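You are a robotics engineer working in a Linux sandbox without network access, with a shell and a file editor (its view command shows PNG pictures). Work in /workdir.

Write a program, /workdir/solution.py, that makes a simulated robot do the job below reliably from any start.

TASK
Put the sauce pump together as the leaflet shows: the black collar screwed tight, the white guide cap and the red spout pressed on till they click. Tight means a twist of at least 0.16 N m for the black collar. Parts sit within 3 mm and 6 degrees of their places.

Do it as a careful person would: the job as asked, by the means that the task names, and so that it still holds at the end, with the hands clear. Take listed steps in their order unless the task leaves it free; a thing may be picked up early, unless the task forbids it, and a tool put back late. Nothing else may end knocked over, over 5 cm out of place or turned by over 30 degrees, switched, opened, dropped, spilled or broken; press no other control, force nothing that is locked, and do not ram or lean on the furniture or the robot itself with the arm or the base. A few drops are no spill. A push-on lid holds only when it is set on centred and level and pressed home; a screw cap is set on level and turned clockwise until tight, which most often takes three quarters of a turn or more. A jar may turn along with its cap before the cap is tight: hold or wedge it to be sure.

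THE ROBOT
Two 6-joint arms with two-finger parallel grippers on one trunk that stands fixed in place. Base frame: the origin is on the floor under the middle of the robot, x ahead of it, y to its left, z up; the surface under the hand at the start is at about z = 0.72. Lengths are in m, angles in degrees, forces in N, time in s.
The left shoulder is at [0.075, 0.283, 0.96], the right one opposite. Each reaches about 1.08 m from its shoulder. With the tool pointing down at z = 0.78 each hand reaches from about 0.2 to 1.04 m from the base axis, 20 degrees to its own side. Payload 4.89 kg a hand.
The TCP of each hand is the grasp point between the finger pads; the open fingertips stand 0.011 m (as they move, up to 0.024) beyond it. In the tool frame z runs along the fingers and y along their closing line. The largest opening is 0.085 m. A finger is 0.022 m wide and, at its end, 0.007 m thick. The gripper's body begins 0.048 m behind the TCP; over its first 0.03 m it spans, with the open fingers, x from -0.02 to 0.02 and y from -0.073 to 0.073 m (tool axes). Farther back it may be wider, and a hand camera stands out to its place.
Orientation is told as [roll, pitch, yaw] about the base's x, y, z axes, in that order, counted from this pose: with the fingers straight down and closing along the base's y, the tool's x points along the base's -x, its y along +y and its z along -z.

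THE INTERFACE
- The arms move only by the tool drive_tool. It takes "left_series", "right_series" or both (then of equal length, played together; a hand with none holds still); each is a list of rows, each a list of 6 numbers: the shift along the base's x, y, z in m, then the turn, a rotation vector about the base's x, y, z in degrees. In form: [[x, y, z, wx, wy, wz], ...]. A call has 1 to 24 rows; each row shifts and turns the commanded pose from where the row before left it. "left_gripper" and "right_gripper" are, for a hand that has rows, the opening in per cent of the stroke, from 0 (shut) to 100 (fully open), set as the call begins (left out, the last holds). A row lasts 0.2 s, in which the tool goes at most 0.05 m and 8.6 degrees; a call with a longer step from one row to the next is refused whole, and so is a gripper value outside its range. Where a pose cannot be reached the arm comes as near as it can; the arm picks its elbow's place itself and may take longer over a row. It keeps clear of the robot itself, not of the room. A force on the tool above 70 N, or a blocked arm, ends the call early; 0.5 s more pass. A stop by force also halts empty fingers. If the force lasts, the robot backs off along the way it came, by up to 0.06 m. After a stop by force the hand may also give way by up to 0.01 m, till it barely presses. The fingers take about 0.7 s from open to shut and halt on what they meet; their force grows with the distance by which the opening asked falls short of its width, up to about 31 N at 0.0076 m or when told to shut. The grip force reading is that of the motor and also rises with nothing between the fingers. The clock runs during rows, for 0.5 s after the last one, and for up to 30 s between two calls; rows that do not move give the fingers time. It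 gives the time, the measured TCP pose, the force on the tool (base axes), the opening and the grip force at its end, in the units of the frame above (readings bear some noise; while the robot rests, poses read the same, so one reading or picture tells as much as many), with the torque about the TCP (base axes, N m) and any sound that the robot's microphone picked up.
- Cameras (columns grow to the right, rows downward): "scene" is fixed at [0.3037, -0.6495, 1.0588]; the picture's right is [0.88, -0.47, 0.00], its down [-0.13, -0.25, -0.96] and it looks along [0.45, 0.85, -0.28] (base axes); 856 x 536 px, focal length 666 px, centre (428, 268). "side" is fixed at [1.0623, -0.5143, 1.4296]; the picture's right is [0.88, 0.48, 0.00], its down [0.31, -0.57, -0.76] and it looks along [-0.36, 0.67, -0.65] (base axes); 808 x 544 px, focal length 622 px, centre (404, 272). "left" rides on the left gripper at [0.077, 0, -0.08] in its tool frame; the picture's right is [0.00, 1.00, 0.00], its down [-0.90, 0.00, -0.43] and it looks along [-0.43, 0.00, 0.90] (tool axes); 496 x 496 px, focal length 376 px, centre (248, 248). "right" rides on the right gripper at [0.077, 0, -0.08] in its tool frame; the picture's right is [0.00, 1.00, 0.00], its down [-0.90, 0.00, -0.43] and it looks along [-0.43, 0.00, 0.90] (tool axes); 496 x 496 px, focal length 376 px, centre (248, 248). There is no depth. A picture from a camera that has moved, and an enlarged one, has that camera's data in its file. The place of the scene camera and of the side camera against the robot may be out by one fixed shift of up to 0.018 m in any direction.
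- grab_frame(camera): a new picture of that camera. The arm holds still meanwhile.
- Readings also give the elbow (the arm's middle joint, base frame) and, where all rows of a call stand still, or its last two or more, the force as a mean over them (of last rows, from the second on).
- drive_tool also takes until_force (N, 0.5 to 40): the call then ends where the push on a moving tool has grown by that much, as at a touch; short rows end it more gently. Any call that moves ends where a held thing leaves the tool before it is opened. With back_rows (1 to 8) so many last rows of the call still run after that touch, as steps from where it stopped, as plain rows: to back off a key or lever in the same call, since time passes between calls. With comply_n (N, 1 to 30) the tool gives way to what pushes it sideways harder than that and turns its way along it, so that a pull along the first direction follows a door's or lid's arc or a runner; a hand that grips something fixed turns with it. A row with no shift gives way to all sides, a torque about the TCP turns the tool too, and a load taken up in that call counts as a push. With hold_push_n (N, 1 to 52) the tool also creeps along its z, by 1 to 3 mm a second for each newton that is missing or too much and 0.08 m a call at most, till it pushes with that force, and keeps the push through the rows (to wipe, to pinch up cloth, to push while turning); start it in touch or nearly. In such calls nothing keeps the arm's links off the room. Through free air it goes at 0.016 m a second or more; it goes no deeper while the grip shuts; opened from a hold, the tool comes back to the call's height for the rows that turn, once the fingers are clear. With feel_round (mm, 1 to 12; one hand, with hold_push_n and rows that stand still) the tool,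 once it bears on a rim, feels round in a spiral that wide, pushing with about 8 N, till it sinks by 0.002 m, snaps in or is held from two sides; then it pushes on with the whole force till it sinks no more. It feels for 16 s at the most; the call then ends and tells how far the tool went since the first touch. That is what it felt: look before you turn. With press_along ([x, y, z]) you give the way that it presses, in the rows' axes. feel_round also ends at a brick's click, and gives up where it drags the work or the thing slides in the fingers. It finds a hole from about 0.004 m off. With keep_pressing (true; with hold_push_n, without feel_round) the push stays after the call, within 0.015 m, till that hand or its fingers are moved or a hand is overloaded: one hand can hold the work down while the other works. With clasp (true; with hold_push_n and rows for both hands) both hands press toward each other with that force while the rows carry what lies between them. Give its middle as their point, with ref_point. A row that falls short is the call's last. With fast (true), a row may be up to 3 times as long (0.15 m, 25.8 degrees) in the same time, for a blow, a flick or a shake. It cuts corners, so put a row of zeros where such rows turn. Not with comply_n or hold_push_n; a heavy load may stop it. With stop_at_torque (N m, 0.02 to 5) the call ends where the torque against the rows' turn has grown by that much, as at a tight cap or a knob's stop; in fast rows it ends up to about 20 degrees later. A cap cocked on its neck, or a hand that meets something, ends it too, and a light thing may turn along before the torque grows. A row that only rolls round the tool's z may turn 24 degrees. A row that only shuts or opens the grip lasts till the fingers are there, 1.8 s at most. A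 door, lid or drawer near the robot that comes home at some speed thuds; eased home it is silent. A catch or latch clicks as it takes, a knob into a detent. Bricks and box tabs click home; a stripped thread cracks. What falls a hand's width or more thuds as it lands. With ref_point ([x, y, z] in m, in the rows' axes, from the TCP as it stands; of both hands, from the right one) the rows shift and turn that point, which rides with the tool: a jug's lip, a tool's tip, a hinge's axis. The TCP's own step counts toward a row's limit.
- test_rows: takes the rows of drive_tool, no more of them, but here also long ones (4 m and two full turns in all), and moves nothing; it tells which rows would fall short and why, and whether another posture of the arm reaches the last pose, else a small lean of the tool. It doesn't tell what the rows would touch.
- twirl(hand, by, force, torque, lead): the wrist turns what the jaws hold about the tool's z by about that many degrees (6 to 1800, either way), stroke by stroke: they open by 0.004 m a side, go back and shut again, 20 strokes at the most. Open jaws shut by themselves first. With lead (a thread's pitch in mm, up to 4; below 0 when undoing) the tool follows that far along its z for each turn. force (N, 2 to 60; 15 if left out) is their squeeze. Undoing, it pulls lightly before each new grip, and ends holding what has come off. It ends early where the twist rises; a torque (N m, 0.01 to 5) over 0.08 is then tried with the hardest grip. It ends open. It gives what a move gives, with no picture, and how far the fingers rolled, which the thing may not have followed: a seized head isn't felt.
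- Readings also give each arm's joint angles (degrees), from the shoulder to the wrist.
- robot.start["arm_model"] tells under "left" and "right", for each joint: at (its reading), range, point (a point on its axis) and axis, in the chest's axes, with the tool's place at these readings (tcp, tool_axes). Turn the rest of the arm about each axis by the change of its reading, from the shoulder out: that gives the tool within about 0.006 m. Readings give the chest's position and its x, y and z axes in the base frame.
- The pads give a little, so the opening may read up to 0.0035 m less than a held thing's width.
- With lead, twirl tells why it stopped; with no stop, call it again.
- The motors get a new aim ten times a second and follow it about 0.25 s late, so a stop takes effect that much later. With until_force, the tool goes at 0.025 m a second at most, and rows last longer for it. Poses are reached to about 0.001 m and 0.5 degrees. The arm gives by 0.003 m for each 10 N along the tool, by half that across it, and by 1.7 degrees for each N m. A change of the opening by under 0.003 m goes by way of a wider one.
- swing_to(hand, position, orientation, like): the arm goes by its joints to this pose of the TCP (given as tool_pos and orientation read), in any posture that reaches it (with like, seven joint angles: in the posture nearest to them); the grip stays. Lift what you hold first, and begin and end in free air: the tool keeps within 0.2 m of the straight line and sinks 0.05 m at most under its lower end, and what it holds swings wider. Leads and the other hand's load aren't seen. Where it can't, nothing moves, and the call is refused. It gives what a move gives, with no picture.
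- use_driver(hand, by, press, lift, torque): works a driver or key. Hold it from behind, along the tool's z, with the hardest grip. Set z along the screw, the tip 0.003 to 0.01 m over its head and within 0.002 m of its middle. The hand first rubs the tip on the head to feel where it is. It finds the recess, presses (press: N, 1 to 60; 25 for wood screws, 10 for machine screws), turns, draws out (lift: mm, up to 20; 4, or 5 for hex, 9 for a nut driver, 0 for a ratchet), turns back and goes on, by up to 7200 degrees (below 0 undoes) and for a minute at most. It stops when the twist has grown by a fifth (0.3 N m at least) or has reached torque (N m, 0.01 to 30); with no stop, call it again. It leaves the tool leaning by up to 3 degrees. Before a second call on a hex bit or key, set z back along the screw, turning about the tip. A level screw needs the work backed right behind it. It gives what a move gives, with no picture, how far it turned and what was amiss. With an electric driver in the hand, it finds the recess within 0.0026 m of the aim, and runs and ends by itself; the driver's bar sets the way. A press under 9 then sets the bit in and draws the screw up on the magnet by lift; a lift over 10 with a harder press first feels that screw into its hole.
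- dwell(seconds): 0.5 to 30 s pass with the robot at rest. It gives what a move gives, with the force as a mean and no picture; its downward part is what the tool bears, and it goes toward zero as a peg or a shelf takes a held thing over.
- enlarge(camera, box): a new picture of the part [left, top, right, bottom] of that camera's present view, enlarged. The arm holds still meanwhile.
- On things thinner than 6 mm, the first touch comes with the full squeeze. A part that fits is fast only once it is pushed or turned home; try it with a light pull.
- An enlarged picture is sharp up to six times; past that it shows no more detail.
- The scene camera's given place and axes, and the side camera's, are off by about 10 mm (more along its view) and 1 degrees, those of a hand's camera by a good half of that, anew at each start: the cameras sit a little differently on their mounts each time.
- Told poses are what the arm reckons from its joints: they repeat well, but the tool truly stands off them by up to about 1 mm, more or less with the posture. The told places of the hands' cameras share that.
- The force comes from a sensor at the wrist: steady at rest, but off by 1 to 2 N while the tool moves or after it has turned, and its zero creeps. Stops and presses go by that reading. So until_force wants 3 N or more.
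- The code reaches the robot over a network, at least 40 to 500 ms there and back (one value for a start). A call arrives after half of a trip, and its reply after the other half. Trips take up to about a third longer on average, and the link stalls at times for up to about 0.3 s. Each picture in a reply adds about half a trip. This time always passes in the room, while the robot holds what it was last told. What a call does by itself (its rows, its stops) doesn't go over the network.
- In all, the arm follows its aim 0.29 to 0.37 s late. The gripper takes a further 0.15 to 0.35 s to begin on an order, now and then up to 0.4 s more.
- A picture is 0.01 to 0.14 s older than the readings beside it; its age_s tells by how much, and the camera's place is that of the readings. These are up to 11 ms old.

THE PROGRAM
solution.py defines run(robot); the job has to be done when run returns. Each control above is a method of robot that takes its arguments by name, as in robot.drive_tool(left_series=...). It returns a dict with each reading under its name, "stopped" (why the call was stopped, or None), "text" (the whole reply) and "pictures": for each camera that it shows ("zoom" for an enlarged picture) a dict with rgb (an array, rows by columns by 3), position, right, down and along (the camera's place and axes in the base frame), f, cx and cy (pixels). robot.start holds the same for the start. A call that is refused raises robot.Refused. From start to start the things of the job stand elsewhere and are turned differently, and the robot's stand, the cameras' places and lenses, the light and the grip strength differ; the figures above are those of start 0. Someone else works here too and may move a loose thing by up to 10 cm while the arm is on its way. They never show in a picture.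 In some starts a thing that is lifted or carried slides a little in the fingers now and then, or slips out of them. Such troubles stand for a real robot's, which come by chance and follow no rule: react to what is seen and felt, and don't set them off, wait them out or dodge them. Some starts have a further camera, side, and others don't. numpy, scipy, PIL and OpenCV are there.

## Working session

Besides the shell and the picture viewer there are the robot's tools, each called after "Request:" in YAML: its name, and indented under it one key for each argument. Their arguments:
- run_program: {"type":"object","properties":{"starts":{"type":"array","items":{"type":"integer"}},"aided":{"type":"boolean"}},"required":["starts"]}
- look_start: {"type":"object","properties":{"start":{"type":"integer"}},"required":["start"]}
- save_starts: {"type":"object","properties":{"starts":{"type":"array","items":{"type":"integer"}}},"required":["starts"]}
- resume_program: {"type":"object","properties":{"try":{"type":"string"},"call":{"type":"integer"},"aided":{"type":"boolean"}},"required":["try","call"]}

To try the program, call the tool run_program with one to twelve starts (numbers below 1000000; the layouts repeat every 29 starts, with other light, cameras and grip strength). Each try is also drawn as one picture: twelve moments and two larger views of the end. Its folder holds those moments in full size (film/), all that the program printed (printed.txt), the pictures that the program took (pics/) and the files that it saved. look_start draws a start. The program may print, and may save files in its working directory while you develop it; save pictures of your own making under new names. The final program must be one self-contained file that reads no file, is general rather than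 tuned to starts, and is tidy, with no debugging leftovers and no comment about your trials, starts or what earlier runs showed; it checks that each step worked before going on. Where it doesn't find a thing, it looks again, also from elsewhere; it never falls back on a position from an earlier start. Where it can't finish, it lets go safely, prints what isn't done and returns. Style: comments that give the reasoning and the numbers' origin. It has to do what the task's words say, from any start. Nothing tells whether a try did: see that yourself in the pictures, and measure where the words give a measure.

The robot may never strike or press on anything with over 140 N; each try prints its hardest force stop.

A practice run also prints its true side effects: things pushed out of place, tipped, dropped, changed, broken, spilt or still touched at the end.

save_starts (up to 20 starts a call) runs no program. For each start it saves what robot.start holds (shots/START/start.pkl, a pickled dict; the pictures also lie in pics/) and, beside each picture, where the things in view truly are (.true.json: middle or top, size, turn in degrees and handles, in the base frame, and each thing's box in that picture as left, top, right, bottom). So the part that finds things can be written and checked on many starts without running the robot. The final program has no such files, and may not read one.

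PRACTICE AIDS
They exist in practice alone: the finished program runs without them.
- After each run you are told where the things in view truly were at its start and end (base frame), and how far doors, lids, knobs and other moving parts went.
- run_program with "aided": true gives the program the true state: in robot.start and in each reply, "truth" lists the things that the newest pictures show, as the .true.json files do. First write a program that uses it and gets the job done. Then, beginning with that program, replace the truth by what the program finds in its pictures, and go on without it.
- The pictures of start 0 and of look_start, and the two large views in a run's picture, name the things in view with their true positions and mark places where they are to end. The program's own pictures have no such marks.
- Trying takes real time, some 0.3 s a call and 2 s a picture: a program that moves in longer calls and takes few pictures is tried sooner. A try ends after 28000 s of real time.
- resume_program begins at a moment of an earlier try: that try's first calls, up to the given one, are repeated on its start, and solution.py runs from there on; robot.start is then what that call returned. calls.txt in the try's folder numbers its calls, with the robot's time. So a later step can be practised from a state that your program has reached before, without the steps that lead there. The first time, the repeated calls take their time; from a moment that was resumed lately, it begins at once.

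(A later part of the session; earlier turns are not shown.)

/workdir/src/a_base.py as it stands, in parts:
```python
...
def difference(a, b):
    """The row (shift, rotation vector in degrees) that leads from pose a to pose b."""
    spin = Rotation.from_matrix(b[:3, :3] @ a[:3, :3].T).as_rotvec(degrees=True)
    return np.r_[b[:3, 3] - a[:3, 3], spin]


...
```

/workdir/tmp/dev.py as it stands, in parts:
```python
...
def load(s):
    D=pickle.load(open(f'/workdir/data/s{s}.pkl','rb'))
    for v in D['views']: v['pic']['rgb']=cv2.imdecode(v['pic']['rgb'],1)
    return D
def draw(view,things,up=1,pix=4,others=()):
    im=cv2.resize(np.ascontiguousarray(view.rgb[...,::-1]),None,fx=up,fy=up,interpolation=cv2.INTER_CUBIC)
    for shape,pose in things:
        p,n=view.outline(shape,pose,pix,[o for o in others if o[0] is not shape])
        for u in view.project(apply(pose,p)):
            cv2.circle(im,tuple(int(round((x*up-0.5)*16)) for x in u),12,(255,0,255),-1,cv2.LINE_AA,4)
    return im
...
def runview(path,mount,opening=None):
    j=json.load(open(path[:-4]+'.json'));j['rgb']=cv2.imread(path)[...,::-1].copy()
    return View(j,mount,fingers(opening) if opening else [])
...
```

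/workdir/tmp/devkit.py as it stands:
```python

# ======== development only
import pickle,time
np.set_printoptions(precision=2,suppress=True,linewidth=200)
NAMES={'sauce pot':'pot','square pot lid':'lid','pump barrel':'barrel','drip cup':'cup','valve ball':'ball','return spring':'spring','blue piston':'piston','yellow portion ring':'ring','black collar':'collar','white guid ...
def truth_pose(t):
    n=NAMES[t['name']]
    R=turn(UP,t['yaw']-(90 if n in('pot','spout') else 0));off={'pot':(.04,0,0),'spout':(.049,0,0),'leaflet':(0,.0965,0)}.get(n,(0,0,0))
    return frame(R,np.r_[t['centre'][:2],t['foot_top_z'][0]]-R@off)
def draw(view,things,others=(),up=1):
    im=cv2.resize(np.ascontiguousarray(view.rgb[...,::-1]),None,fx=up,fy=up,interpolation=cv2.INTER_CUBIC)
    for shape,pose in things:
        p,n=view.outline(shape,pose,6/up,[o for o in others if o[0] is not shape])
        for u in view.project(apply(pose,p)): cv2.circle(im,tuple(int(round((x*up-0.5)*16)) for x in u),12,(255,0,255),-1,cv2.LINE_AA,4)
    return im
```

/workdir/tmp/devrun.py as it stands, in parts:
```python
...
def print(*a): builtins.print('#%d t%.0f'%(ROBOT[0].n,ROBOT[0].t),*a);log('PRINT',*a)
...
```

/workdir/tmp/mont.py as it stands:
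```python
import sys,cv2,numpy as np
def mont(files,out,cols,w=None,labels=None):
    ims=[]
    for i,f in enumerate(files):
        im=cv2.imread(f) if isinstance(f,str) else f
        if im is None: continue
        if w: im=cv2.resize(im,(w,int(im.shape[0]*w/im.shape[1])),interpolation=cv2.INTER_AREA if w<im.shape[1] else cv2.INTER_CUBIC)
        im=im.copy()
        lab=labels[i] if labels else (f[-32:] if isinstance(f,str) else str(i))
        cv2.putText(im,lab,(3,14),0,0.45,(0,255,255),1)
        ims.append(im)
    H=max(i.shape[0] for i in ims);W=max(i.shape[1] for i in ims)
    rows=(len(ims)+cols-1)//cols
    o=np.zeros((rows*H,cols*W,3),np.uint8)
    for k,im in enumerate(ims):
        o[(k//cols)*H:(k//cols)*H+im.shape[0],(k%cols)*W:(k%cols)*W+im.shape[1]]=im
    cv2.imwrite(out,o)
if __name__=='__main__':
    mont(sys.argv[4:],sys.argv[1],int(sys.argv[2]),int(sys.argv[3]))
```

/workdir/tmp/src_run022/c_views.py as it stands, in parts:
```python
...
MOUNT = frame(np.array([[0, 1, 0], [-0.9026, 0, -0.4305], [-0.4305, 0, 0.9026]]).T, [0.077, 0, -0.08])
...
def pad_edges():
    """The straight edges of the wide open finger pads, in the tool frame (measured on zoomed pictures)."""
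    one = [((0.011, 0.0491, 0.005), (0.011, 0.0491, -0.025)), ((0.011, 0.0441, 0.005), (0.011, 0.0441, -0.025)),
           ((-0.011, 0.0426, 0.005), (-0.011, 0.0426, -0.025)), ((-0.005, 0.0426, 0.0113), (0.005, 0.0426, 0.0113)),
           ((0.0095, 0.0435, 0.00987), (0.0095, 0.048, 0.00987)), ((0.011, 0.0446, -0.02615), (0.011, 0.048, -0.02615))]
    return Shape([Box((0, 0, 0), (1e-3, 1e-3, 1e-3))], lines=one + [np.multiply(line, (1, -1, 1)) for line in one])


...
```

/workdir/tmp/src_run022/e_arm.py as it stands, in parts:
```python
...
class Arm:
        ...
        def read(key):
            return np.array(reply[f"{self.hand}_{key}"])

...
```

```bash
cd /workdir; for d in runs/024_start*; do echo $d; grep -h "DROPPED\|LANDED" $d/log.txt | cut -c1-200 | sed "s/'seen at', [0-9]*, //; s/'//g"; done
```

```text
runs/024_start29
#81 t211 DROPPED collar go 3 22 from [ 0.88 -0.08  0.9 ]
#104 t260 LANDED collar ([0.889, -0.157, 0.737], tilt, 0, rel pot, [0.197, -0.286, 0.017]) found ([0.889, -0.156, 0.738], 2)
#243 t692 DROPPED piston lower 6 57 from [0.78 0.17 0.89]
#265 t740 LANDED piston ([0.785, 0.174, 0.878], tilt, 0, rel pot, [-0.0, -0.0, 0.158]) found False
#311 t854 DROPPED ring lower 5 60 from [0.79 0.17 0.95]
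#334 t900 LANDED ring ([0.785, 0.173, 0.882], tilt, 0, rel pot, [0.0, -0.002, 0.161]) found False
#352 t949 DROPPED cup go 3 19 from [0.94 0.29 0.87]
#374 t995 LANDED cup ([0.944, 0.334, 0.735], tilt, 0, rel pot, [0.103, 0.2, 0.015]) found ([0.944, 0.334, 0.735], 0)
#410 t1077 DROPPED spout go 7 21 from [ 0.77 -0.04  0.92]
#432 t1125 LANDED spout ([0.743, -0.099, 0.741], tilt, 0, rel pot, [0.045, -0.273, 0.021]) found ([0.743, -0.098, 0.744], 1)
runs/024_start30
#188 t564 DROPPED ball go 1 17 from [0.43 0.07 0.87]
#210 t612 LANDED ball ([0.455, 0.046, 0.728], tilt, 2, rel pot, [0.3, 0.219, 0.008]) found ([0.457, 0.047, 0.728], 0)
#250 t714 DROPPED spring go 1 15 from [ 0.53 -0.03  0.88]
#273 t767 LANDED spring ([0.493, -0.018, 0.77], tilt, 0, rel pot, [0.229, 0.245, 0.05]) found ([0.495, -0.017, 0.771], 1)
#316 t871 DROPPED piston lower 6 57 from [0.83 0.03 0.89]
#338 t920 LANDED piston ([0.826, 0.026, 0.878], tilt, 0, rel pot, [-0.001, 0.0, 0.157]) found False
#381 t1025 DROPPED ring lower 10 60 from [0.83 0.03 0.93]
#403 t1073 LANDED ring ([0.825, 0.026, 0.882], tilt, 0, rel pot, [0.0, 0.0, 0.162]) found False
#440 t1158 DROPPED spout go 5 10 from [0.8  0.04 0.95]
#462 t1207 LANDED spout ([0.619, 0.002, 0.738], tilt, 4, rel pot, [0.142, 0.15, 0.018]) found ([0.62, 0.002, 0.737], 4)
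runs/024_start32
#101 t336 DROPPED lid go 9 10 from [0.89 0.23 0.88]
#123 t393 LANDED lid ([0.885, 0.227, 0.839], tilt, 6, rel pot, [-0.011, 0.008, 0.119]) found False
#153 t487 LANDED lid ([0.885, 0.227, 0.839], tilt, 6, rel pot, [-0.009, 0.009, 0.119]) found ([0.888, 0.227, 0.835], 6)
#183 t584 LANDED lid ([0.885, 0.227, 0.839], tilt, 6, rel pot, [-0.009, 0.011, 0.119]) found ([0.888, 0.227, 0.835], 6)
runs/024_start34
#97 t248 DROPPED collar go 15 16 from [0.82 0.09 0.92]
#119 t299 LANDED collar ([0.786, 0.009, 0.744], tilt, 12, rel pot, [0.094, 0.037, 0.024]) found False
#145 t379 LANDED collar ([0.786, 0.009, 0.744], tilt, 12, rel pot, [0.094, 0.037, 0.024]) found False
#171 t454 LANDED collar ([0.786, 0.009, 0.744], tilt, 12, rel pot, [0.094, 0.037, 0.024]) found False
runs/024_start35
#40 t126 DROPPED lid go 10 12 from [0.74 0.1  0.88]
#63 t184 LANDED lid ([0.75, 0.12, 0.839], tilt, 5, rel pot, [0.005, -0.005, 0.119]) found False
#140 t388 DROPPED collar lower 5 50 from [0.75 0.11 0.9 ]
#162 t442 LANDED collar ([0.75, 0.113, 0.853], tilt, 0, rel pot, [-0.0, -0.0, 0.133]) found False
#213 t671 DROPPED ball go 4 14 from [0.53 0.05 0.9 ]
#235 t725 LANDED ball ([0.492, 0.046, 0.736], tilt, 155, rel pot, [0.135, 0.23, 0.016]) found ([0.494, 0.047, 0.736], 0)
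#338 t978 DROPPED ring go 8 10 from [0.75 0.11 0.97]
#358 t1028 LANDED ring ([0.75, 0.113, 0.882], tilt, 0, rel pot, [0.0, -0.0, 0.162]) found False
#376 t1081 DROPPED cup go 16 23 from [0.69 0.19 0.87]
#398 t1135 LANDED cup ([0.744, 0.328, 0.743], tilt, 0, rel pot, [0.156, -0.148, 0.023]) found ([0.745, 0.328, 0.743], 1)
runs/024_start37
#59 t151 DROPPED barrel go 11 12 from [0.8  0.19 0.9 ]
#79 t195 LANDED barrel ([0.805, 0.189, 0.807], tilt, 0, rel pot, [-0.002, 0.001, 0.087]) found False
#128 t427 DROPPED ball go 8 11 from [0.8  0.19 0.92]
#150 t474 LANDED ball ([0.62, -0.14, 0.736], tilt, 107, rel pot, [0.152, 0.344, 0.016]) found ([0.619, -0.137, 0.736], 0)
#191 t559 DROPPED spring lower 2 55 from [0.8  0.19 0.91]
#213 t606 LANDED spring ([0.804, 0.188, 0.794], tilt, 0, rel pot, [-0.001, 0.001, 0.074]) found ([1.249, 0.698, 0.734], 90)
#231 t654 DROPPED piston go 10 11 from [0.8  0.19 0.92]
#253 t700 LANDED piston ([0.804, 0.19, 0.878], tilt, 0, rel pot, [-0.001, -0.001, 0.158]) found False
#333 t902 DROPPED spout go 5 13 from [ 0.73 -0.06  0.87]
#356 t950 LANDED spout ([0.81, -0.124, 0.741], tilt, 0, rel pot, [-0.035, 0.311, 0.021]) found ([0.81, -0.124, 0.743], 2)
runs/024_start39
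#40 t132 DROPPED lid go 1 14 from [0.95 0.31 0.88]
#62 t191 LANDED lid ([0.961, 0.337, 0.742], tilt, 0, rel pot, [0.333, -0.104, 0.022]) found ([0.961, 0.337, 0.742], 0)
#118 t358 DROPPED collar go 7 10 from [0.7  0.13 0.93]
#140 t414 LANDED collar ([0.685, 0.119, 0.862], tilt, 23, rel pot, [-0.004, -0.004, 0.142]) found False
#233 t742 DROPPED piston go 5 11 from [0.76 0.12 0.92]
#255 t798 LANDED piston ([0.897, 0.098, 0.729], tilt, 98, rel pot, [0.106, -0.186, 0.009]) found ([0.896, 0.096, 0.731], 93)
#327 t991 DROPPED cap go 3 14 from [0.45 0.   0.9 ]
#349 t1047 LANDED cap ([0.405, -0.003, 0.739], tilt, 14, rel pot, [-0.269, 0.147, 0.019]) found ([0.404, -0.002, 0.735], 2)
#408 t1215 DROPPED cup go 2 14 from [1.01 0.22 0.87]
#430 t1273 LANDED cup ([1.08, 0.201, 0.735], tilt, 0, rel pot, [0.298, -0.271, 0.015]) found ([1.08, 0.2, 0.735], 0)
runs/024_start41
#129 t397 DROPPED spring go 3 13 from [ 0.73 -0.1   0.89]
#151 t444 LANDED spring ([0.688, -0.142, 0.77], tilt, 0, rel pot, [0.036, 0.288, 0.05]) found ([0.688, -0.141, 0.77], 0)
#190 t532 DROPPED piston go 6 11 from [0.84 0.09 0.92]
#212 t579 LANDED piston ([0.751, -0.078, 0.733], tilt, 89, rel pot, [0.007, 0.203, 0.013]) found ([0.749, -0.078, 0.732], 92)
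#286 t761 DROPPED cap go 2 13 from [0.58 0.11 0.9 ]
#308 t808 LANDED cap ([0.514, 0.12, 0.726], tilt, 0, rel pot, [0.306, 0.126, 0.006]) found ([0.514, 0.121, 0.727], 0)
#346 t896 DROPPED ring go 6 11 from [0.84 0.12 0.97]
#369 t946 LANDED ring ([0.822, 0.179, 0.835], tilt, 0, rel pot, [0.054, -0.06, 0.115]) found False
#397 t1019 LANDED ring ([0.822, 0.179, 0.835], tilt, 0, rel pot, [0.054, -0.06, 0.115]) found False
#425 t1091 LANDED ring ([0.822, 0.179, 0.835], tilt, 0, rel pot, [0.054, -0.06, 0.115]) found ([0.915, 0.176, 0.725], 1)
runs/024_start42
#40 t115 DROPPED lid go 3 10 from [0.76 0.26 0.88]
#63 t166 LANDED lid ([0.747, 0.341, 0.742], tilt, 0, rel pot, [0.007, -0.17, 0.022]) found ([0.75, 0.341, 0.741], 0)
#120 t306 DROPPED barrel lower 5 72 from [0.77 0.17 0.87]
#140 t351 LANDED barrel ([0.766, 0.172, 0.807], tilt, 0, rel pot, [0.001, -0.001, 0.087]) found False
#209 t594 DROPPED spring go 2 10 from [0.68 0.09 0.89]
#231 t643 LANDED spring ([0.617, 0.055, 0.762], tilt, 0, rel pot, [0.16, 0.105, 0.042]) found ([0.617, 0.055, 0.762], 2)
#332 t879 DROPPED ring go 4 10 from [0.78 0.12 0.95]
#355 t929 LANDED ring ([0.786, 0.063, 0.727], tilt, 0, rel pot, [-0.01, 0.109, 0.007]) found ([0.786, 0.062, 0.727], 2)
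#411 t1066 DROPPED spout go 17 23 from [0.77 0.14 0.96]
#434 t1116 LANDED spout ([0.966, -0.023, 0.731], tilt, 176, rel pot, [-0.183, 0.21, 0.011]) found ([0.962, -0.026, 0.735], 1)
#538 t1309 LANDED spout ([0.373, 0.42, 1.071], tilt, 161, rel pot, [0.374, -0.277, 0.351]) found False
#560 t1371 LANDED spout ([0.938, 0.088, 1.077], tilt, 160, rel pot, [-0.164, 0.096, 0.357]) found False
runs/024_start44
#40 t120 DROPPED lid go 3 13 from [0.88 0.29 0.88]
#62 t172 LANDED lid ([0.898, 0.378, 0.742], tilt, 0, rel pot, [0.113, -0.301, 0.022]) found ([0.898, 0.379, 0.741], 0)
#119 t331 DROPPED collar go 2 9 from [0.81 0.03 0.9 ]
#142 t384 LANDED collar ([0.845, -0.041, 0.729], tilt, 0, rel pot, [-0.134, 0.044, 0.009]) found ([0.845, -0.04, 0.727], 1)
#213 t656 DROPPED spring lower 8 55 from [0.78 0.08 0.89]
#236 t711 LANDED spring ([0.777, 0.08, 0.794], tilt, 0, rel pot, [-0.002, -0.001, 0.074]) found ([1.152, 0.663, 0.761], 2)
#258 t778 DROPPED piston lower 4 57 from [0.78 0.08 0.9 ]
#280 t829 LANDED piston ([0.776, 0.079, 0.878], tilt, 0, rel pot, [-0.002, 0.002, 0.158]) found False
#365 t1028 DROPPED spout lower 10 37 from [0.78 0.08 0.93]
#387 t1080 LANDED spout ([0.771, 0.295, 0.737], tilt, 172, rel pot, [0.151, -0.153, 0.017]) found ([0.77, 0.298, 0.739], 2)
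#484 t1270 LANDED spout ([0.373, 0.431, 1.084], tilt, 175, rel pot, [0.534, 0.023, 0.365]) found False
#506 t1332 LANDED spout ([0.929, 0.081, 1.082], tilt, 155, rel pot, [-0.112, -0.103, 0.363]) found False
runs/024_start46
#101 t249 DROPPED collar lower 4 50 from [0.84 0.18 0.9 ]
#123 t298 LANDED collar ([0.839, 0.18, 0.853], tilt, 0, rel pot, [-0.0, -0.0, 0.133]) found False
#176 t514 DROPPED ball lower 7 21 from [0.84 0.18 0.89]
#198 t561 LANDED ball ([0.839, 0.18, 0.758], tilt, 130, rel pot, [0.0, -0.001, 0.038]) found ([1.249, 0.655, 0.728], 0)
#223 t613 DROPPED spring lower 9 55 from [0.84 0.18 0.88]
#245 t659 LANDED spring ([0.977, 0.102, 0.731], tilt, 90, rel pot, [-0.131, 0.091, 0.011]) found ([0.978, 0.104, 0.732], 90)
#291 t786 LANDED spring ([0.58, 0.385, 0.736], tilt, 99, rel pot, [0.24, -0.225, 0.016]) found ([0.581, 0.386, 0.736], 97)
#320 t862 LANDED spring ([0.58, 0.385, 0.736], tilt, 99, rel pot, [0.242, -0.224, 0.016]) found ([0.582, 0.387, 0.736], 98)
runs/024_start48
#40 t119 DROPPED lid go 7 13 from [0.66 0.16 0.88]
#62 t168 LANDED lid ([0.733, 0.22, 0.741], tilt, 4, rel pot, [0.035, 0.129, 0.021]) found ([0.734, 0.221, 0.741], 4)
#122 t328 DROPPED collar lower 4 50 from [0.62 0.14 0.9 ]
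#145 t381 LANDED collar ([0.622, 0.145, 0.853], tilt, 0, rel pot, [0.001, -0.001, 0.133]) found False
#217 t637 DROPPED spring lower 7 55 from [0.62 0.14 0.89]
#239 t688 LANDED spring ([0.622, 0.143, 0.794], tilt, 0, rel pot, [0.001, -0.002, 0.074]) found ([1.046, 0.61, 0.762], 7)
#334 t935 DROPPED ring go 3 14 from [ 0.42 -0.03  0.9 ]
#356 t986 LANDED ring ([0.374, -0.053, 0.735], tilt, 0, rel pot, [-0.057, -0.312, 0.015]) found ([0.375, -0.053, 0.735], 0)
```

```bash
cd /workdir; grep -h "slipped" runs/0{15,16,17,18,19,20,21,22,23}_*/printed.txt runs/024_*/printed.txt | cut -c1-120; for d in runs/0{18,20,22}_*; do grep -l slipped $d/printed.txt; done
```

```text
#214 t560 leaving: the lid slipped out of the fingers
#47 t125 lid: the lid slipped out of the fingers
#38 t104 lid: the lid slipped out of the fingers
#95 t243 barrel: the barrel slipped out of the fingers
#228 t628 cup: the cup slipped out of the fingers
#58 t186 barrel: the barrel slipped out of the fingers
#288 t864 spout: the spout slipped out of the fingers
#286 t868 cup: the cup slipped out of the fingers
runs/018_start4/printed.txt
runs/018_start9/printed.txt
runs/020_start16/printed.txt
runs/020_start33/printed.txt
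runs/022_start16/printed.txt
runs/022_start6/printed.txt
runs/022_start7/printed.txt
```

```bash
cd /workdir; grep -v "    drive" runs/024_start32/log.txt | cut -c1-330
```

```text
#4 t0 CAL [0.98, 0.96]
#4 t0 DROPS {np.str_('ball'): 'lower', np.str_('collar'): 'lower', np.str_('piston'): 'carry', np.str_('cap'): 'carry', np.str_('lid'): 'carry'}
#25 t62 SURVEY 51s {'parts board': [1, 0, 0], 'lid board': [1, -2, 0], 'pot': [2, 0, 0], 'lid': [4, 0, -3], 'barrel': [2, -1, -3], 'collar': [3, 1, -4], 'ball': [1, 0, 0], 'spring': [3, 0, 1], 'piston': [1, 0, 1], 'cap': [1, 0, 2], 'ring': [3, 1, -3], 'cup': [2, -1, -3], 'spout': [1, -1, 2]}
#31 t109 FIT f001 inspect lid share 0.65 moved [ 0.7 -2.5 -0.8 -0.8 -0.5  0. ] at [779.3 403.4 723.3] ERR [ 4.2 -2.6 -4.2] tilt 0 true 0 yaw -0.1 1.0s
#31 t109 FIT f002 inspect lid share 0.33 moved [-0.3  0.3  0.3  0.  -0.  -0.1] at [778.9 403.7 728.3] ERR [ 3.9 -2.3  0.8] tilt 0 true 0 yaw -0.2 1.0s
#31 t109 PLAN lid ('left', 'cost 0.9 lean 0', 0.058, True) 0.3s
#33 t113 FIT f003 pick lid share 0.38 moved [-0.7  0.1 -0.1  0.   0.   0. ] at [778.2 403.8 728.2] ERR [ 3.2 -2.2  0.7] tilt 0 true 0 yaw -0.2 0.6s
#33 t113 PRINT lid: the lid is not where it was expected
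#56 t176 SURVEY 17s {'parts board': [1, 0, 0], 'lid board': [1, -1, 0], 'pot': [3, 0, 0], 'lid': [4, -1, -3], 'barrel': [3, 0, -3], 'collar': [3, 1, -5], 'ball': [2, 1, 0], 'spring': [4, 0, 1], 'piston': [1, 0, 1], 'cap': [1, 0, 1], 'ring': [3, 1, -3], 'cup': [2, -1, -4], 'spout': [1, -1, 2]}
#62 t210 FIT f004 inspect lid share 0.64 moved [ 0.5 -1.9 -0.7  0.5 -0.1  0.1] at [779.2 403.4 723.4] ERR [ 4.1 -2.6 -4.1] tilt 0 true 0 yaw -0.1 1.2s
#62 t210 FIT f005 inspect lid share 0.42 moved [-2.6  2.6 -0.7  0.  -0.  -0.1] at [776.6 406.  727.3] ERR [ 1.6  0.  -0.2] tilt 0 true 0 yaw -0.2 1.0s
#62 t210 PLAN lid ('left', 'cost 0.9 lean 0', 0.058, True) 0.2s
#64 t215 FIT f006 pick lid share 0.37 moved [ 0.2 -1.  -1.1  0.  -0.   1.8] at [776.7 405.  726.2] ERR [ 1.7 -1.  -1.3] tilt 0 true 0 yaw 1.5 0.5s
#64 t215 PRINT lid: the lid is not where it was expected
#86 t274 SURVEY 22s {'parts board': [1, 0, 0], 'lid board': [1, -1, 0], 'pot': [3, 2, 0], 'lid': [4, -1, -3], 'barrel': [4, 1, -4], 'collar': [3, 1, -3], 'ball': [1, 0, 0], 'spring': [2, 0, 1], 'piston': [3, 0, -1], 'cap': [1, 0, 1], 'ring': [3, -1, -6], 'cup': [2, -1, -4], 'spout': [1, -1, 1]}
#92 t312 FIT f007 inspect lid share 0.63 moved [ 0.6 -1.9 -0.6 -1.4  0.1  0.1] at [779.3 403.6 723.5] ERR [ 4.2 -2.4 -4. ] tilt 0 true 0 yaw -0.2 1.5s
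#92 t312 FIT f008 inspect lid share 0.43 moved [-2.5  2.4 -0.8  0.  -0.  -0.1] at [776.7 406.  727.2] ERR [ 1.7  0.  -0.3] tilt 0 true 0 yaw -0.2 1.1s
#92 t312 PLAN lid ('left', 'cost 1.0 lean 0', 0.058, True) 0.3s
#94 t319 FIT f009 pick lid share 0.87 moved [ 1.4 -1.9 -3.9  0.  -0.   0. ] at [778.1 404.1 723.3] ERR [ 3.1 -1.9 -4.2] tilt 0 true 0 yaw -0.2 0.3s
#101 t336     dwell l 0 {'seconds': 1} [0.8864, 0.2262, 0.9185] F [-0.3, -0.2, -0.5] T [0.02, -0.04, 0.01] o 0.0504 
#101 t336 DROPPED lid go 9 10 from [0.89 0.23 0.88]
#101 t336 PRINT lid: the lid was let fall
#123 t393 SURVEY 17s {'parts board': [1, 0, 0], 'lid board': [1, -1, 0], 'pot': [2, 0, 0], 'lid': None, 'barrel': [3, -1, -3], 'collar': [3, 1, -5], 'ball': [1, 0, 0], 'spring': [3, 0, 1], 'piston': [1, 0, 0], 'cap': [1, 0, 2], 'ring': [3, 0, -6], 'cup': [3, -1, -4], 'spout': [1, -1, 2]}
#123 t393 LANDED lid ([0.885, 0.227, 0.839], 'tilt', 6, 'seen at', 123, 'rel pot', [-0.011, 0.008, 0.119]) found False
#127 t421 FIT f010 check lid share 0.45 moved [ 6.1 -5.7  4.  -1.1  4.4  0.5] at [879.5 228.4 820.4] ERR [-4.4  1.7 -4.2] tilt 5 true 6 yaw -0.6 0.4s
#127 t421 FIT f011 check lid share 0.85 moved [13.5 -8.2 -4.3  4.   4.7  0.8] at [886.8 225.8 820.1] ERR [ 3.  -2.2 -4.5] tilt 6 true 6 yaw -0.1 0.5s
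#127 t421 CHECK lid False
#131 t431 FIT f012 inspect lid share 0.51 moved [ 0.1 -1.2  0.3  0.1  0.  -0. ] at [886.9 224.7 820.4] ERR [ 3.1 -3.4 -4.2] tilt 6 true 6 yaw -0.1 1.2s
#131 t431 PRINT lid: the lid is not where it was expected
#153 t487 SURVEY 17s {'parts board': [1, 0, 0], 'lid board': [1, -2, 0], 'pot': [4, 0, 0], 'lid': [3, 0, -4], 'barrel': [2, -1, -3], 'collar': [3, 1, -4], 'ball': [1, 0, 0], 'spring': [4, 1, 1], 'piston': [1, 0, 1], 'cap': [1, 0, 2], 'ring': [3, 0, -6], 'cup': [2, -1, -4], 'spout': [1, -1, 2]}
#153 t487 LANDED lid ([0.885, 0.227, 0.839], 'tilt', 6, 'seen at', 153, 'rel pot', [-0.009, 0.009, 0.119]) found ([0.888, 0.227, 0.835], 6)
#157 t516 FIT f013 check lid share 0.37 moved [ 4.9 -6.   1.   0.6 -0.  -0.3] at [880.4 228.8 817.4] ERR [-4.6  1.6 -7.1] tilt 1 true 6 yaw -0.5 0.5s
#157 t516 FIT f014 check lid share 0.86 moved [11.2 -8.9 -4.4  4.   4.7  0. ] at [886.6 225.9 820. ] ERR [ 2.8 -2.1 -4.6] tilt 6 true 6 yaw -0.1 0.5s
#157 t516 CHECK lid False
#161 t528 FIT f015 inspect lid share 0.50 moved [-0.9 -1.3  0.2 -0.  -0.1 -0.1] at [885.8 224.7 820.3] ERR [ 2.  -3.3 -4.3] tilt 6 true 6 yaw -0.2 0.8s
#161 t528 PRINT lid: the lid is not where it was expected
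#183 t584 SURVEY 27s {'parts board': [1, 0, 0], 'lid board': [1, -2, 0], 'pot': [3, 2, 0], 'lid': [3, 0, -4], 'barrel': [3, -1, -4], 'collar': [3, 1, -4], 'ball': [1, 0, 0], 'spring': [3, 0, 2], 'piston': [4, 0, -2], 'cap': [1, 0, 2], 'ring': [3, 0, -6], 'cup': [3, -1, -4], 'spout': [1, -1, 2]}
#183 t584 LANDED lid ([0.885, 0.227, 0.839], 'tilt', 6, 'seen at', 183, 'rel pot', [-0.009, 0.011, 0.119]) found ([0.888, 0.227, 0.835], 6)
Traceback (most recent call last):
  File "solution.py", line 1971, in run
    try: job.work()
         ~~~~~~~~^^
  File "solution.py", line 1871, in work
    if name not in self.fitted and not self.persist(name, self.fit_part, name):
                                       ~~~~~~~~~~~~^^^^^^^^^^^^^^^^^^^^^^^^^^^
  File "solution.py", line 1847, in persist
    self.survey()
    ~~~~~~~~~~~^^
  File "solution.py", line 2000, in survey
    if DROP['count']>=3: raise SystemError('gave up on '+n)
                         ^^^^^^^^^^^^^^^^^^^^^^^^^^^^^^^^^^
SystemError: gave up on lid
#183 t584 PRINT CRASH SystemError('gave up on lid')
```

```bash
cd /workdir; sed -n '/#223 t613/,$p' runs/024_start46/log.txt | sed 's/ T \[.*\] o / o /' | awk '!/drive/ || NR>18' | cut -c1-260 | head -90
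```

```text
#223 t613     dwell l 0 {'seconds': 1} [0.8399, 0.1812, 0.9559] F [0.2, -0.1, 0.5] o 0.0316 
#223 t613 DROPPED spring lower 9 55 from [0.84 0.18 0.88]
#223 t613 PRINT spring: the spring was let fall
#245 t659 SURVEY 22s {'parts board': [-1, 1, 0], 'lid board': [0, 1, 0], 'pot': [0, 2, 1], 'lid': [0, 2, 0], 'barrel': [-1, 1, 0], 'collar': [0, 2, 0], 'ball': [-1, 1, 0], 'spring': [1, 2, 1], 'piston': [0, 1, -1], 'cap': [-1, 0, 0], 'ring': [-1, 1, 0], 'cup':
#245 t659 LANDED spring ([0.977, 0.102, 0.731], 'tilt', 90, 'seen at', 245, 'rel pot', [-0.131, 0.091, 0.011]) found ([0.978, 0.104, 0.732], 90)
#246 t686     drive r 24  [0.4513, -0.4086, 1.1113] F [1.3, -2.5, -0.2] o 0.0853 
#247 t687     drive r 3  [0.4201, -0.4195, 1.0995] F [1.5, -2.3, -0.1] o 0.0853 
#248 t692     drive l 18 {'left_gripper': 100.0} [0.8213, 0.1004, 0.932] F [2.4, -0.8, -0.4] o 0.0853 
#249 t692 CHECK spring False
#250 t695     drive l 6 {'left_gripper': 100.0} [0.9492, 0.11, 0.8508] F [2.1, -1.1, -0.3] o 0.0853 
#252 t699     drive l 16 {'left_gripper': 100.0} [0.9513, 0.1179, 0.8511] F [0.2, -0.3, 0.2] o 0.0853 
#253 t699 FIT f041 inspect spring share 0.44 moved [ 1.3 -0.5 -2.2  0.5 -0.5  0.7] at [948.3  75.4 730. ] ERR [ 1.5  2.2 -0.6] tilt 89 true 90 0.8s
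#253 t699 FIT f042 inspect spring share 0.41 moved [-0.4  0.1 -0.6 -0.   0.  -0.2] at [947.9  75.4 731. ] ERR [ 1.2  2.2 -0. ] tilt 90 true 90 0.8s
#253 t699 PLAN spring ('left', 'cost 20.3 lean 90', 0.0395, False) 4.2s
#254 t708     drive l 7 {'left_gripper': 46.5} [0.9657, 0.1218, 0.811] F [-0.4, -0.6, 0.1] o 0.0391 
#255 t708 FIT f043 pick spring share 0.47 moved [ 0.   0.2  0.2  0.  -0.  -0.2] at [947.9  75.6 731.2] ERR [1.3 2.2 0.2] tilt 90 true 90 0.4s
#256 t709     drive l 1  [0.9686, 0.1186, 0.7972] F [-0.2, -0.9, 0.9] o 0.0391 
#257 t712     drive l 10 {'until_force': 5} [0.9765, 0.1113, 0.7522] F [0.6, 0.3, 0.1] o 0.0391 
#258 t714     drive l 1 {'left_gripper': 18.2} [0.9765, 0.1114, 0.7522] F [0.3, 0.2, -0.2] o 0.0228 
#259 t715     drive l 3  [0.9766, 0.1113, 0.7727] F [0.3, -0.2, -1.1] o 0.0228 
#260 t722     drive l 24  [0.5784, 0.3901, 0.7925] F [-1.2, 1.6, 1.1] o 0.0228 
#261 t722 FIT f044 measure_load spring share 0.58 moved [ 0.3 -0.  -0.5  0.3  1.1 -0.5] at [622.5 378.5 770. ] ERR [ 0.3  1.6 -0.1] tilt 89 true 90 0.3s
#262 t722 FIT f045 measure_load spring share 0.68 moved [-0.1  0.2 -1.7  0.3  1.  -0.6] at [622.1 378.7 768.7] ERR [-0.1  1.8 -0.5] tilt 89 true 90 0.4s
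#263 t724     drive l 5 {'until_force': 5} [0.5779, 0.3896, 0.7688] F [-0.1, -0.5, -0.2] o 0.0228 
#264 t726     drive l 13 {'until_force': 3.5} [0.578, 0.3892, 0.7611] F [0.2, 0.5, -0.2] o 0.0228 {'stopped': 'the tool changed by as much as was asked'}
#265 t728     drive l 1 {'left_gripper': 39.4} [0.578, 0.3892, 0.7611] F [0.1, 0.3, 0.0] o 0.034 
#266 t730     drive l 4  [0.578, 0.3894, 0.8209] F [0.4, 0.4, -0.4] o 0.034 
#266 t730 SET_DOWN
#267 t733     drive l 7 {'left_gripper': 100.0} [0.6121, 0.3916, 0.8567] F [-0.3, 0.4, -0.5] o 0.0853 
#269 t735     drive l 6 {'left_gripper': 100.0} [0.5508, 0.3952, 0.8553] F [1.3, -0.8, -0.6] o 0.0853 
#270 t735 FIT f046 inspect spring share 0.40 moved [-2.2 -1.5  4.3 -1.9 -7.2  0.6] at [620.  376.5 742.5] ERR [-0.1  1.8  1.1] tilt 97 true 99 0.5s
#270 t735 PLAN spring ('right', 'cost 18.2 lean 60', 0.0395, False) 2.6s
#271 t742     drive l 15  [0.42, 0.4197, 1.1001] F [2.5, -1.4, -1.5] o 0.0853 
#271 t742 PRINT spring: the right arm has no free way
#272 t746     drive l 4 {'left_gripper': 100.0} [0.4806, 0.3542, 1.1193] F [1.7, -0.1, -1.1] o 0.0853 
#274 t748     drive l 9 {'left_gripper': 100.0} [0.6206, 0.1546, 1.1006] F [2.5, -1.2, -1.6] o 0.0853 
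#276 t751     drive l 10 {'left_gripper': 100.0} [0.7606, 0.4144, 1.1002] F [2.8, -1.0, -1.8] o 0.0853 
#278 t756     drive l 19 {'left_gripper': 100.0} [0.9011, 0.4539, 1.0792] F [3.1, -1.8, -1.8] o 0.0853 
#280 t761     drive l 24 {'left_gripper': 100.0} [0.9034, 0.2869, 1.0797] F [1.6, -1.3, -1.7] o 0.0853 
#281 t766     drive l 20 {'left_gripper': 100.0} [0.8809, 0.1547, 1.0803] F [0.5, -0.4, -1.5] o 0.0853 
#283 t771     drive l 22  [0.4202, 0.4203, 1.1002] F [2.7, -1.5, -1.6] o 0.0853 
#284 t775     drive r 13 {'right_gripper': 100.0} [0.3602, -0.0058, 1.1195] F [1.8, -2.8, 0.7] o 0.0853 
#286 t777     drive r 9 {'right_gripper': 100.0} [0.4603, -0.2258, 1.1] F [1.5, -2.6, 0.9] o 0.0853 
#288 t780     drive r 10 {'right_gripper': 100.0} [0.7406, -0.1854, 1.0996] F [1.3, -2.5, 0.0] o 0.0853 
#290 t786     drive r 22 {'right_gripper': 100.0} [0.6616, -0.0864, 1.0993] F [-0.7, 0.1, -2.5] o 0.0853 
#291 t786 SURVEY 9s {'parts board': [-1, 1, 0], 'lid board': [0, 2, 0], 'pot': [-1, 2, 1], 'lid': [-1, 2, 0], 'barrel': [-2, 1, 0], 'collar': [-1, 2, 0], 'ball': [-2, 1, 0], 'spring': [1, 1, 0], 'piston': [0, 1, -2], 'cap': [-1, 0, -1], 'ring': [-1, 1, 0], 'cu
#291 t786 LANDED spring ([0.58, 0.385, 0.736], 'tilt', 99, 'seen at', 291, 'rel pot', [0.24, -0.225, 0.016]) found ([0.581, 0.386, 0.736], 97)
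#292 t800     drive r 24  [0.4457, -0.409, 1.1069] F [1.5, -2.0, 0.2] o 0.0853 
#293 t801     drive r 3  [0.4206, -0.421, 1.0997] F [1.5, -1.6, 0.4] o 0.0853 
#294 t805     drive l 18 {'left_gripper': 100.0} [0.8212, 0.1002, 0.9317] F [3.8, -2.2, -2.3] o 0.0853 
#295 t805 CHECK spring False
#296 t809     drive l 12 {'left_gripper': 100.0} [0.6101, 0.3816, 0.8545] F [4.6, -3.3, -2.7] o 0.0853 
#298 t812     drive l 9 {'left_gripper': 100.0} [0.5515, 0.3834, 0.8531] F [3.1, -2.3, -1.2] o 0.0853 
#299 t812 FIT f047 inspect spring share 0.41 moved [-0.2 -0.8  0.9 -0.3 -1.4 -0.7] at [621.5 375.5 741.7] ERR [ 1.4  0.8 -0.1] tilt 98 true 99 0.4s
#299 t812 PLAN spring ('right', 'cost 9.2 lean 60', 0.0395, False) 2.5s
#300 t819     drive l 12  [0.4199, 0.4196, 1.0992] F [2.2, -1.8, -1.7] o 0.0853 
#300 t819 PRINT spring: the right arm has no free way
#301 t822     drive l 7 {'left_gripper': 100.0} [0.5528, 0.337, 1.1199] F [1.5, -0.9, -0.9] o 0.0853 
#303 t825     drive l 9 {'left_gripper': 100.0} [0.6927, 0.1367, 1.0994] F [2.4, -1.4, -1.4] o 0.0853 
#305 t828     drive l 10 {'left_gripper': 100.0} [0.8325, 0.3974, 1.0992] F [2.3, -1.7, -1.1] o 0.0853 
#307 t833     drive l 19 {'left_gripper': 100.0} [0.9724, 0.4372, 1.0802] F [3.7, -1.9, -1.5] o 0.0853 
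#309 t838     drive l 24 {'left_gripper': 100.0} [0.9742, 0.2636, 1.0811] F [1.7, -1.9, -1.6] o 0.0853 
#310 t843     drive l 18 {'left_gripper': 100.0} [0.953, 0.1366, 1.0806] F [0.8, -1.1, -1.8] o 0.0853 
#312 t848     drive l 22  [0.4204, 0.4196, 1.099] F [2.8, -1.4, -0.9] o 0.0853 
#313 t851     drive r 13 {'right_gripper': 100.0} [0.4332, -0.0227, 1.1198] F [1.8, -2.3, 0.5] o 0.0853 
#315 t854     drive r 9 {'right_gripper': 100.0} [0.5333, -0.2435, 1.0995] F [1.8, -2.4, 0.8] o 0.0853 
#317 t857     drive r 10 {'right_gripper': 100.0} [0.813, -0.2026, 1.0997] F [0.6, -2.4, 0.2] o 0.0853 
#319 t862     drive r 22 {'right_gripper': 100.0} [0.734, -0.1039, 1.0989] F [0.1, 0.1, -2.9] o 0.0853 
#320 t862 SURVEY 8s {'parts board': [-1, 1, 0], 'lid board': [0, 2, 0], 'pot': [0, 1, 1], 'lid': [0, 2, 0], 'barrel': [-1, 1, 0], 'collar': [0, 2, 0], 'ball': [-1, 1, 0], 'spring': [2, 2, 0], 'piston': [0, 1, -1], 'cap': [-1, 0, 0], 'ring': [-1, 1, 0], 'cup': 
#320 t862 LANDED spring ([0.58, 0.385, 0.736], 'tilt', 99, 'seen at', 320, 'rel pot', [0.242, -0.224, 0.016]) found ([0.582, 0.387, 0.736], 98)
Traceback (most recent call last):
  File "solution.py", line 1971, in run
    try: job.work()
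         ~~~~~~~~^^
  File "solution.py", line 1871, in work
    if name not in self.fitted and not self.persist(name, self.fit_part, name):
                                       ~~~~~~~~~~~~^^^^^^^^^^^^^^^^^^^^^^^^^^^
  File "solution.py", line 1847, in persist
    self.survey()
    ~~~~~~~~~~~^^
  File "solution.py", line 2000, in survey
    if DROP['count']>=3: raise SystemError('gave up on '+n)
                         ^^^^^^^^^^^^^^^^^^^^^^^^^^^^^^^^^^
SystemError: gave up on spring
#320 t862 PRINT CRASH SystemError('gave up on spring')
```

```bash
cd /workdir; export OMP_NUM_THREADS=1 OPENBLAS_NUM_THREADS=1; cat > tmp/t30.py <<'E'
exec(open('tmp/dev.py').read())
for d in sorted(glob.glob('runs/02[24]_start*')):
    f=sorted(glob.glob(d+'/state_lid*.pkl'))[0]
    st=pickle.load(open(f,'rb'))
    print(d[5:],*[((difference(MOUNT,a['mount'])*[1e3,1e3,1e3,1,1,1]).round(1),round(a['mount_share'],2)) for a in st['arms']], json.load(open(sorted(glob.glob(d+'/pics/*left*.json'))[0]))['f'])
E
python3 tmp/t30.py; ls runs/024_start32/pics | head -12; head -8 runs/024_start32/calls.txt; cat tmp/errs.py
```

```text
022_start10 (array([-0.7,  6.1,  1. , -0.1,  0. ,  0.3]), 0.98) (array([ 6.1,  8.9, -7.8, -0.2,  0.1,  0. ]), 0.95) 376.0
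022_start12 (array([-7.9, -6.6,  9.5,  0.5,  0. , -0. ]), 0.94) (array([-4.4,  0.1,  2.4,  0.1, -0.6,  0.1]), 0.98) 376.0
022_start13 (array([ 7.7, -0.8, -3.8,  0.4,  0.8,  0. ]), 0.95) (array([ 6.1,  1.2, -1.2,  0.2,  0.2, -0.6]), 0.96) 376.0
022_start15 (array([ 7.3, -1.4, -0.6, -0.5,  0.5, -0.1]), 0.97) (array([-2.2,  0.3, 11.9, -0. , -0. ,  0.2]), 0.96) 376.0
022_start16 (array([-4.3,  2.6,  9.6, -0.2, -0.2, -0.3]), 0.96) (array([ 1.3,  1.2, -3. , -0.3, -0.3, -0.8]), 0.96) 376.0
022_start17 (array([  4.4,   1.7, -12.6,   0.4,  -0.3,  -0. ]), 0.96) (array([-4.5, -2.4,  2.8,  0.5, -0.5, -0.2]), 0.96) 376.0
022_start18 (array([-0.8, -0.3,  5.7,  0.3,  0.2, -0.5]), 0.98) (array([ 7.5,  0.9, -7.3,  0.3,  0.2,  0.5]), 0.98) 376.0
022_start31 (array([-5.9,  2.9,  5.8,  0. ,  0.2,  0.2]), 0.98) (array([-1.8, -4.8, -2.2,  0.6,  0. , -0. ]), 0.95) 376.0
022_start43 (array([ 3.1,  4.9, -1.5, -0.5,  0.3, -0.2]), 0.98) (array([-1. ,  1.6, -2.4, -0.2, -0.3,  0.3]), 0.94) 376.0
022_start6 (array([ 8.7, -2.3, -1.5, -0. , -0.1, -0.3]), 0.98) (array([ 1.8,  9.2,  3.5, -0.3, -0. , -0.3]), 0.97) 376.0
022_start7 (array([-0.9, -2. ,  1.9,  0.1,  0.4, -0.1]), 0.93) (array([  5.9,  -5.8, -12.1,   0.1,   0.2,  -0. ]), 0.97) 376.0
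022_start8 (array([-5.7, -9.2,  1.5,  0.2,  0.1, -0.3]), 0.98) (array([ 2.9, -3. , -2.4,  0.2, -0.1,  0.3]), 0.96) 376.0
024_start29 (array([-1.2,  1. , -2.8, -0.3, -0.1,  0.1]), 0.97) (array([-0.3,  0. , 14.3,  0.8,  0.1, -0.4]), 0.96) 376.0
024_start30 (array([-2.4,  4.7,  3.6, -1. ,  0.6,  0.3]), 0.96) (array([ 2.5, -3.4, -5.9,  0.4, -0.3, -0.1]), 0.97) 376.0
024_start32 (array([  5.2,  -0.9, -12.2,  -0.5,  -0.4,  -0.4]), 0.98) (array([ 1.5,  0.5,  1.6,  0.3, -0. , -0.1]), 0.96) 376.0
024_start34 (array([-2.7,  5.7, -6.5, -0.2, -0.3, -0.2]), 0.98) (array([-7.3, -5.5,  6.3,  0.2,  0.4, -0.1]), 0.97) 376.0
024_start35 (array([  4.4,   0.6, -12.4,   0.2,   0.1,  -0.1]), 0.94) (array([-1.5, -9.2,  2.5, -0.1,  0.5,  0.3]), 0.95) 376.0
024_start37 (array([ 0.4,  5.5, -9.8, -0.3,  0.2, -0.5]), 0.95) (array([-7.6,  3. ,  8.3,  0. ,  0.3,  0.1]), 0.96) 376.0
024_start39 (array([ 2.4, -4.5, -3.1,  0.4, -0.3,  0.5]), 0.97) (array([-4.6, -3.5,  8.8,  0. , -0. ,  0.3]), 0.96) 376.0
024_start41 (array([-1.5,  2.2,  3.5,  0.2,  0. , -0.1]), 0.96) (array([-2.1,  0.8,  3.4,  0.4,  0. ,  0.6]), 0.95) 376.0
024_start42 (array([-5. ,  0.5,  4.2,  0.1, -0.2,  0.5]), 0.98) (array([ 1.5, -2.6, -7.4,  0.1,  0.1,  0.3]), 0.97) 376.0
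024_start44 (array([ 3.3,  6.7, -3.2,  0.4, -0.2,  0.4]), 0.99) (array([-1.8,  0.2, -1.8, -0.4,  0.3,  0.1]), 0.96) 376.0
024_start46 (array([ 5.1,  2.9, -8. , -0.5,  0.1,  0.2]), 0.98) (array([-4.7,  2.2, -1.8,  0.2,  0.3,  0.1]), 0.94) 376.0
024_start48 (array([ 1. ,  2.5, -6. ,  0.3, -0.1,  0.1]), 0.98) (array([-1.5,  2.3,  3.2,  0.3, -0.3, -0.2]), 0.94) 376.0
000_left.json
000_left.png
000_right.json
000_right.png
000_scene.json
000_scene.png
000_side.json
000_side.png
001_zoom.json
001_zoom.png
002_zoom.json
002_zoom.png
1 0.4 s enlarge
2 1.1 s enlarge
3 4.7 s enlarge
4 5.4 s enlarge
5 11.5 s drive_tool
6 13.5 s drive_tool
7 13.9 s grab_frame
8 17.1 s drive_tool
import re,sys,glob,numpy as np
for d in sorted(glob.glob('runs/%s_start*'%sys.argv[1])):
    arm='l';E={'l':[],'r':[]};cal=''
    for l in open(d+'/log.txt'):
        m=re.search(r'drive ([lr]) ',l)
        if m: arm=m.group(1)
        if ' CAL ' in l: cal=l.split('CAL')[1].strip()
        m=re.search(r'FIT f\d+ (\w+) (\w+) share ([\d.]+).*ERR \[([^\]]*)\]',l)
        if m and m.group(1) in('measure_load','check','pick','measure_pump') and m.group(2) not in('pot','ball','spring','lid','spout') and float(m.group(3))>.55:
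            E[arm].append([float(x) for x in m.group(4).split()])
    print(d[5:],cal,*['%s n%d z %.1f+-%.1f xy %.1f max %.1f |'%(a,len(e),np.median(np.array(e)[:,2]),np.array(e)[:,2].std(),np.median(np.hypot(*np.array(e)[:,:2].T)),np.hypot(*np.array(e)[:,:2].T).max()) for a,e in E.items() if e])
```

```bash
cd /workdir; export OMP_NUM_THREADS=1 OPENBLAS_NUM_THREADS=1; python3 tmp/errs.py 024; python3 tmp/errs.py 022; cat > tmp/t31.py <<'E'
exec(open('tmp/dev.py').read())
d='runs/024_start32'
st=pickle.load(open(sorted(glob.glob(d+'/state_lid*.pkl'))[0],'rb'));m=st['arms'][0]['mount']
ims=[]
for k in(1,2):
    v=runview(d+'/pics/%03d_zoom.png'%k,m);print(v.rgb.shape,v.f,v.centre)
    ims.append(draw(v,[(pad_edges(),v.tool)],1,8))
cv2.imwrite('tmp/o.png',np.hstack(ims))
E
python3 tmp/t31.py
```

```text
024_start29 [0.97, 0.96] l n24 z -0.6+-0.5 xy 0.4 max 0.9 | r n10 z 0.6+-0.1 xy 1.0 max 1.7 |
024_start30 [0.96, 0.97] l n33 z -0.4+-0.5 xy 0.6 max 2.8 | r n1 z -0.6+-0.0 xy 0.5 max 0.5 |
024_start32 [0.98, 0.96]
024_start34 [0.98, 0.97] l n7 z -0.5+-0.3 xy 0.9 max 1.6 |
024_start35 [0.94, 0.95] l n31 z -0.8+-0.5 xy 0.5 max 1.4 |
024_start37 [0.95, 0.96] l n27 z -0.6+-0.5 xy 0.5 max 1.2 |
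024_start39 [0.97, 0.96] l n35 z -0.6+-0.9 xy 0.4 max 1.4 |
024_start41 [0.96, 0.95] l n24 z -0.2+-0.3 xy 0.6 max 1.3 | r n3 z -1.2+-1.1 xy 0.9 max 1.1 |
024_start42 [0.98, 0.97] l n32 z 0.2+-0.5 xy 1.1 max 1.9 | r n2 z 0.0+-0.6 xy 0.7 max 0.9 |
024_start44 [0.99, 0.96] l n28 z -0.5+-0.5 xy 0.8 max 1.3 | r n5 z -0.2+-0.2 xy 0.6 max 0.9 |
024_start46 [0.98, 0.94] l n13 z -0.2+-0.2 xy 1.4 max 2.0 | r n2 z -0.2+-0.1 xy 1.4 max 1.6 |
024_start48 [0.98, 0.94] l n30 z -0.4+-0.4 xy 0.5 max 0.9 |
022_start10 [0.98, 0.95] l n29 z -0.4+-0.5 xy 0.7 max 1.5 |
022_start12 [0.94, 0.98] l n30 z -0.7+-0.4 xy 0.6 max 1.2 |
022_start13 [0.95, 0.96] l n33 z -0.3+-0.4 xy 0.9 max 1.6 | r n2 z 0.4+-0.2 xy 0.5 max 0.5 |
022_start15 [0.97, 0.96] l n25 z -0.4+-0.4 xy 1.0 max 1.5 | r n3 z 0.0+-0.1 xy 0.6 max 1.0 |
022_start16 [0.96, 0.96] l n32 z -0.4+-0.3 xy 0.5 max 0.9 |
022_start17 [0.96, 0.96] l n31 z -0.8+-0.5 xy 1.2 max 1.8 | r n2 z -0.1+-0.1 xy 0.6 max 0.7 |
022_start18 [0.98, 0.98] l n33 z -0.4+-0.3 xy 0.4 max 1.4 |
022_start31 [0.98, 0.95] l n33 z -0.4+-0.4 xy 0.6 max 2.3 |
022_start43 [0.98, 0.94] l n31 z -0.2+-0.3 xy 0.4 max 1.4 | r n2 z -0.5+-0.1 xy 1.4 max 1.6 |
022_start6 [0.98, 0.97] l n34 z -1.0+-0.5 xy 0.8 max 1.3 |
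022_start7 [0.93, 0.97] l n28 z -0.3+-0.4 xy 0.6 max 1.6 | r n12 z -2.4+-1.1 xy 0.9 max 2.7 |
022_start8 [0.98, 0.96] l n29 z -0.8+-0.4 xy 0.8 max 1.3 |
(496, 496, 3) 751.9 [496.   0.]
(496, 496, 3) 751.9 [0. 0.]
```

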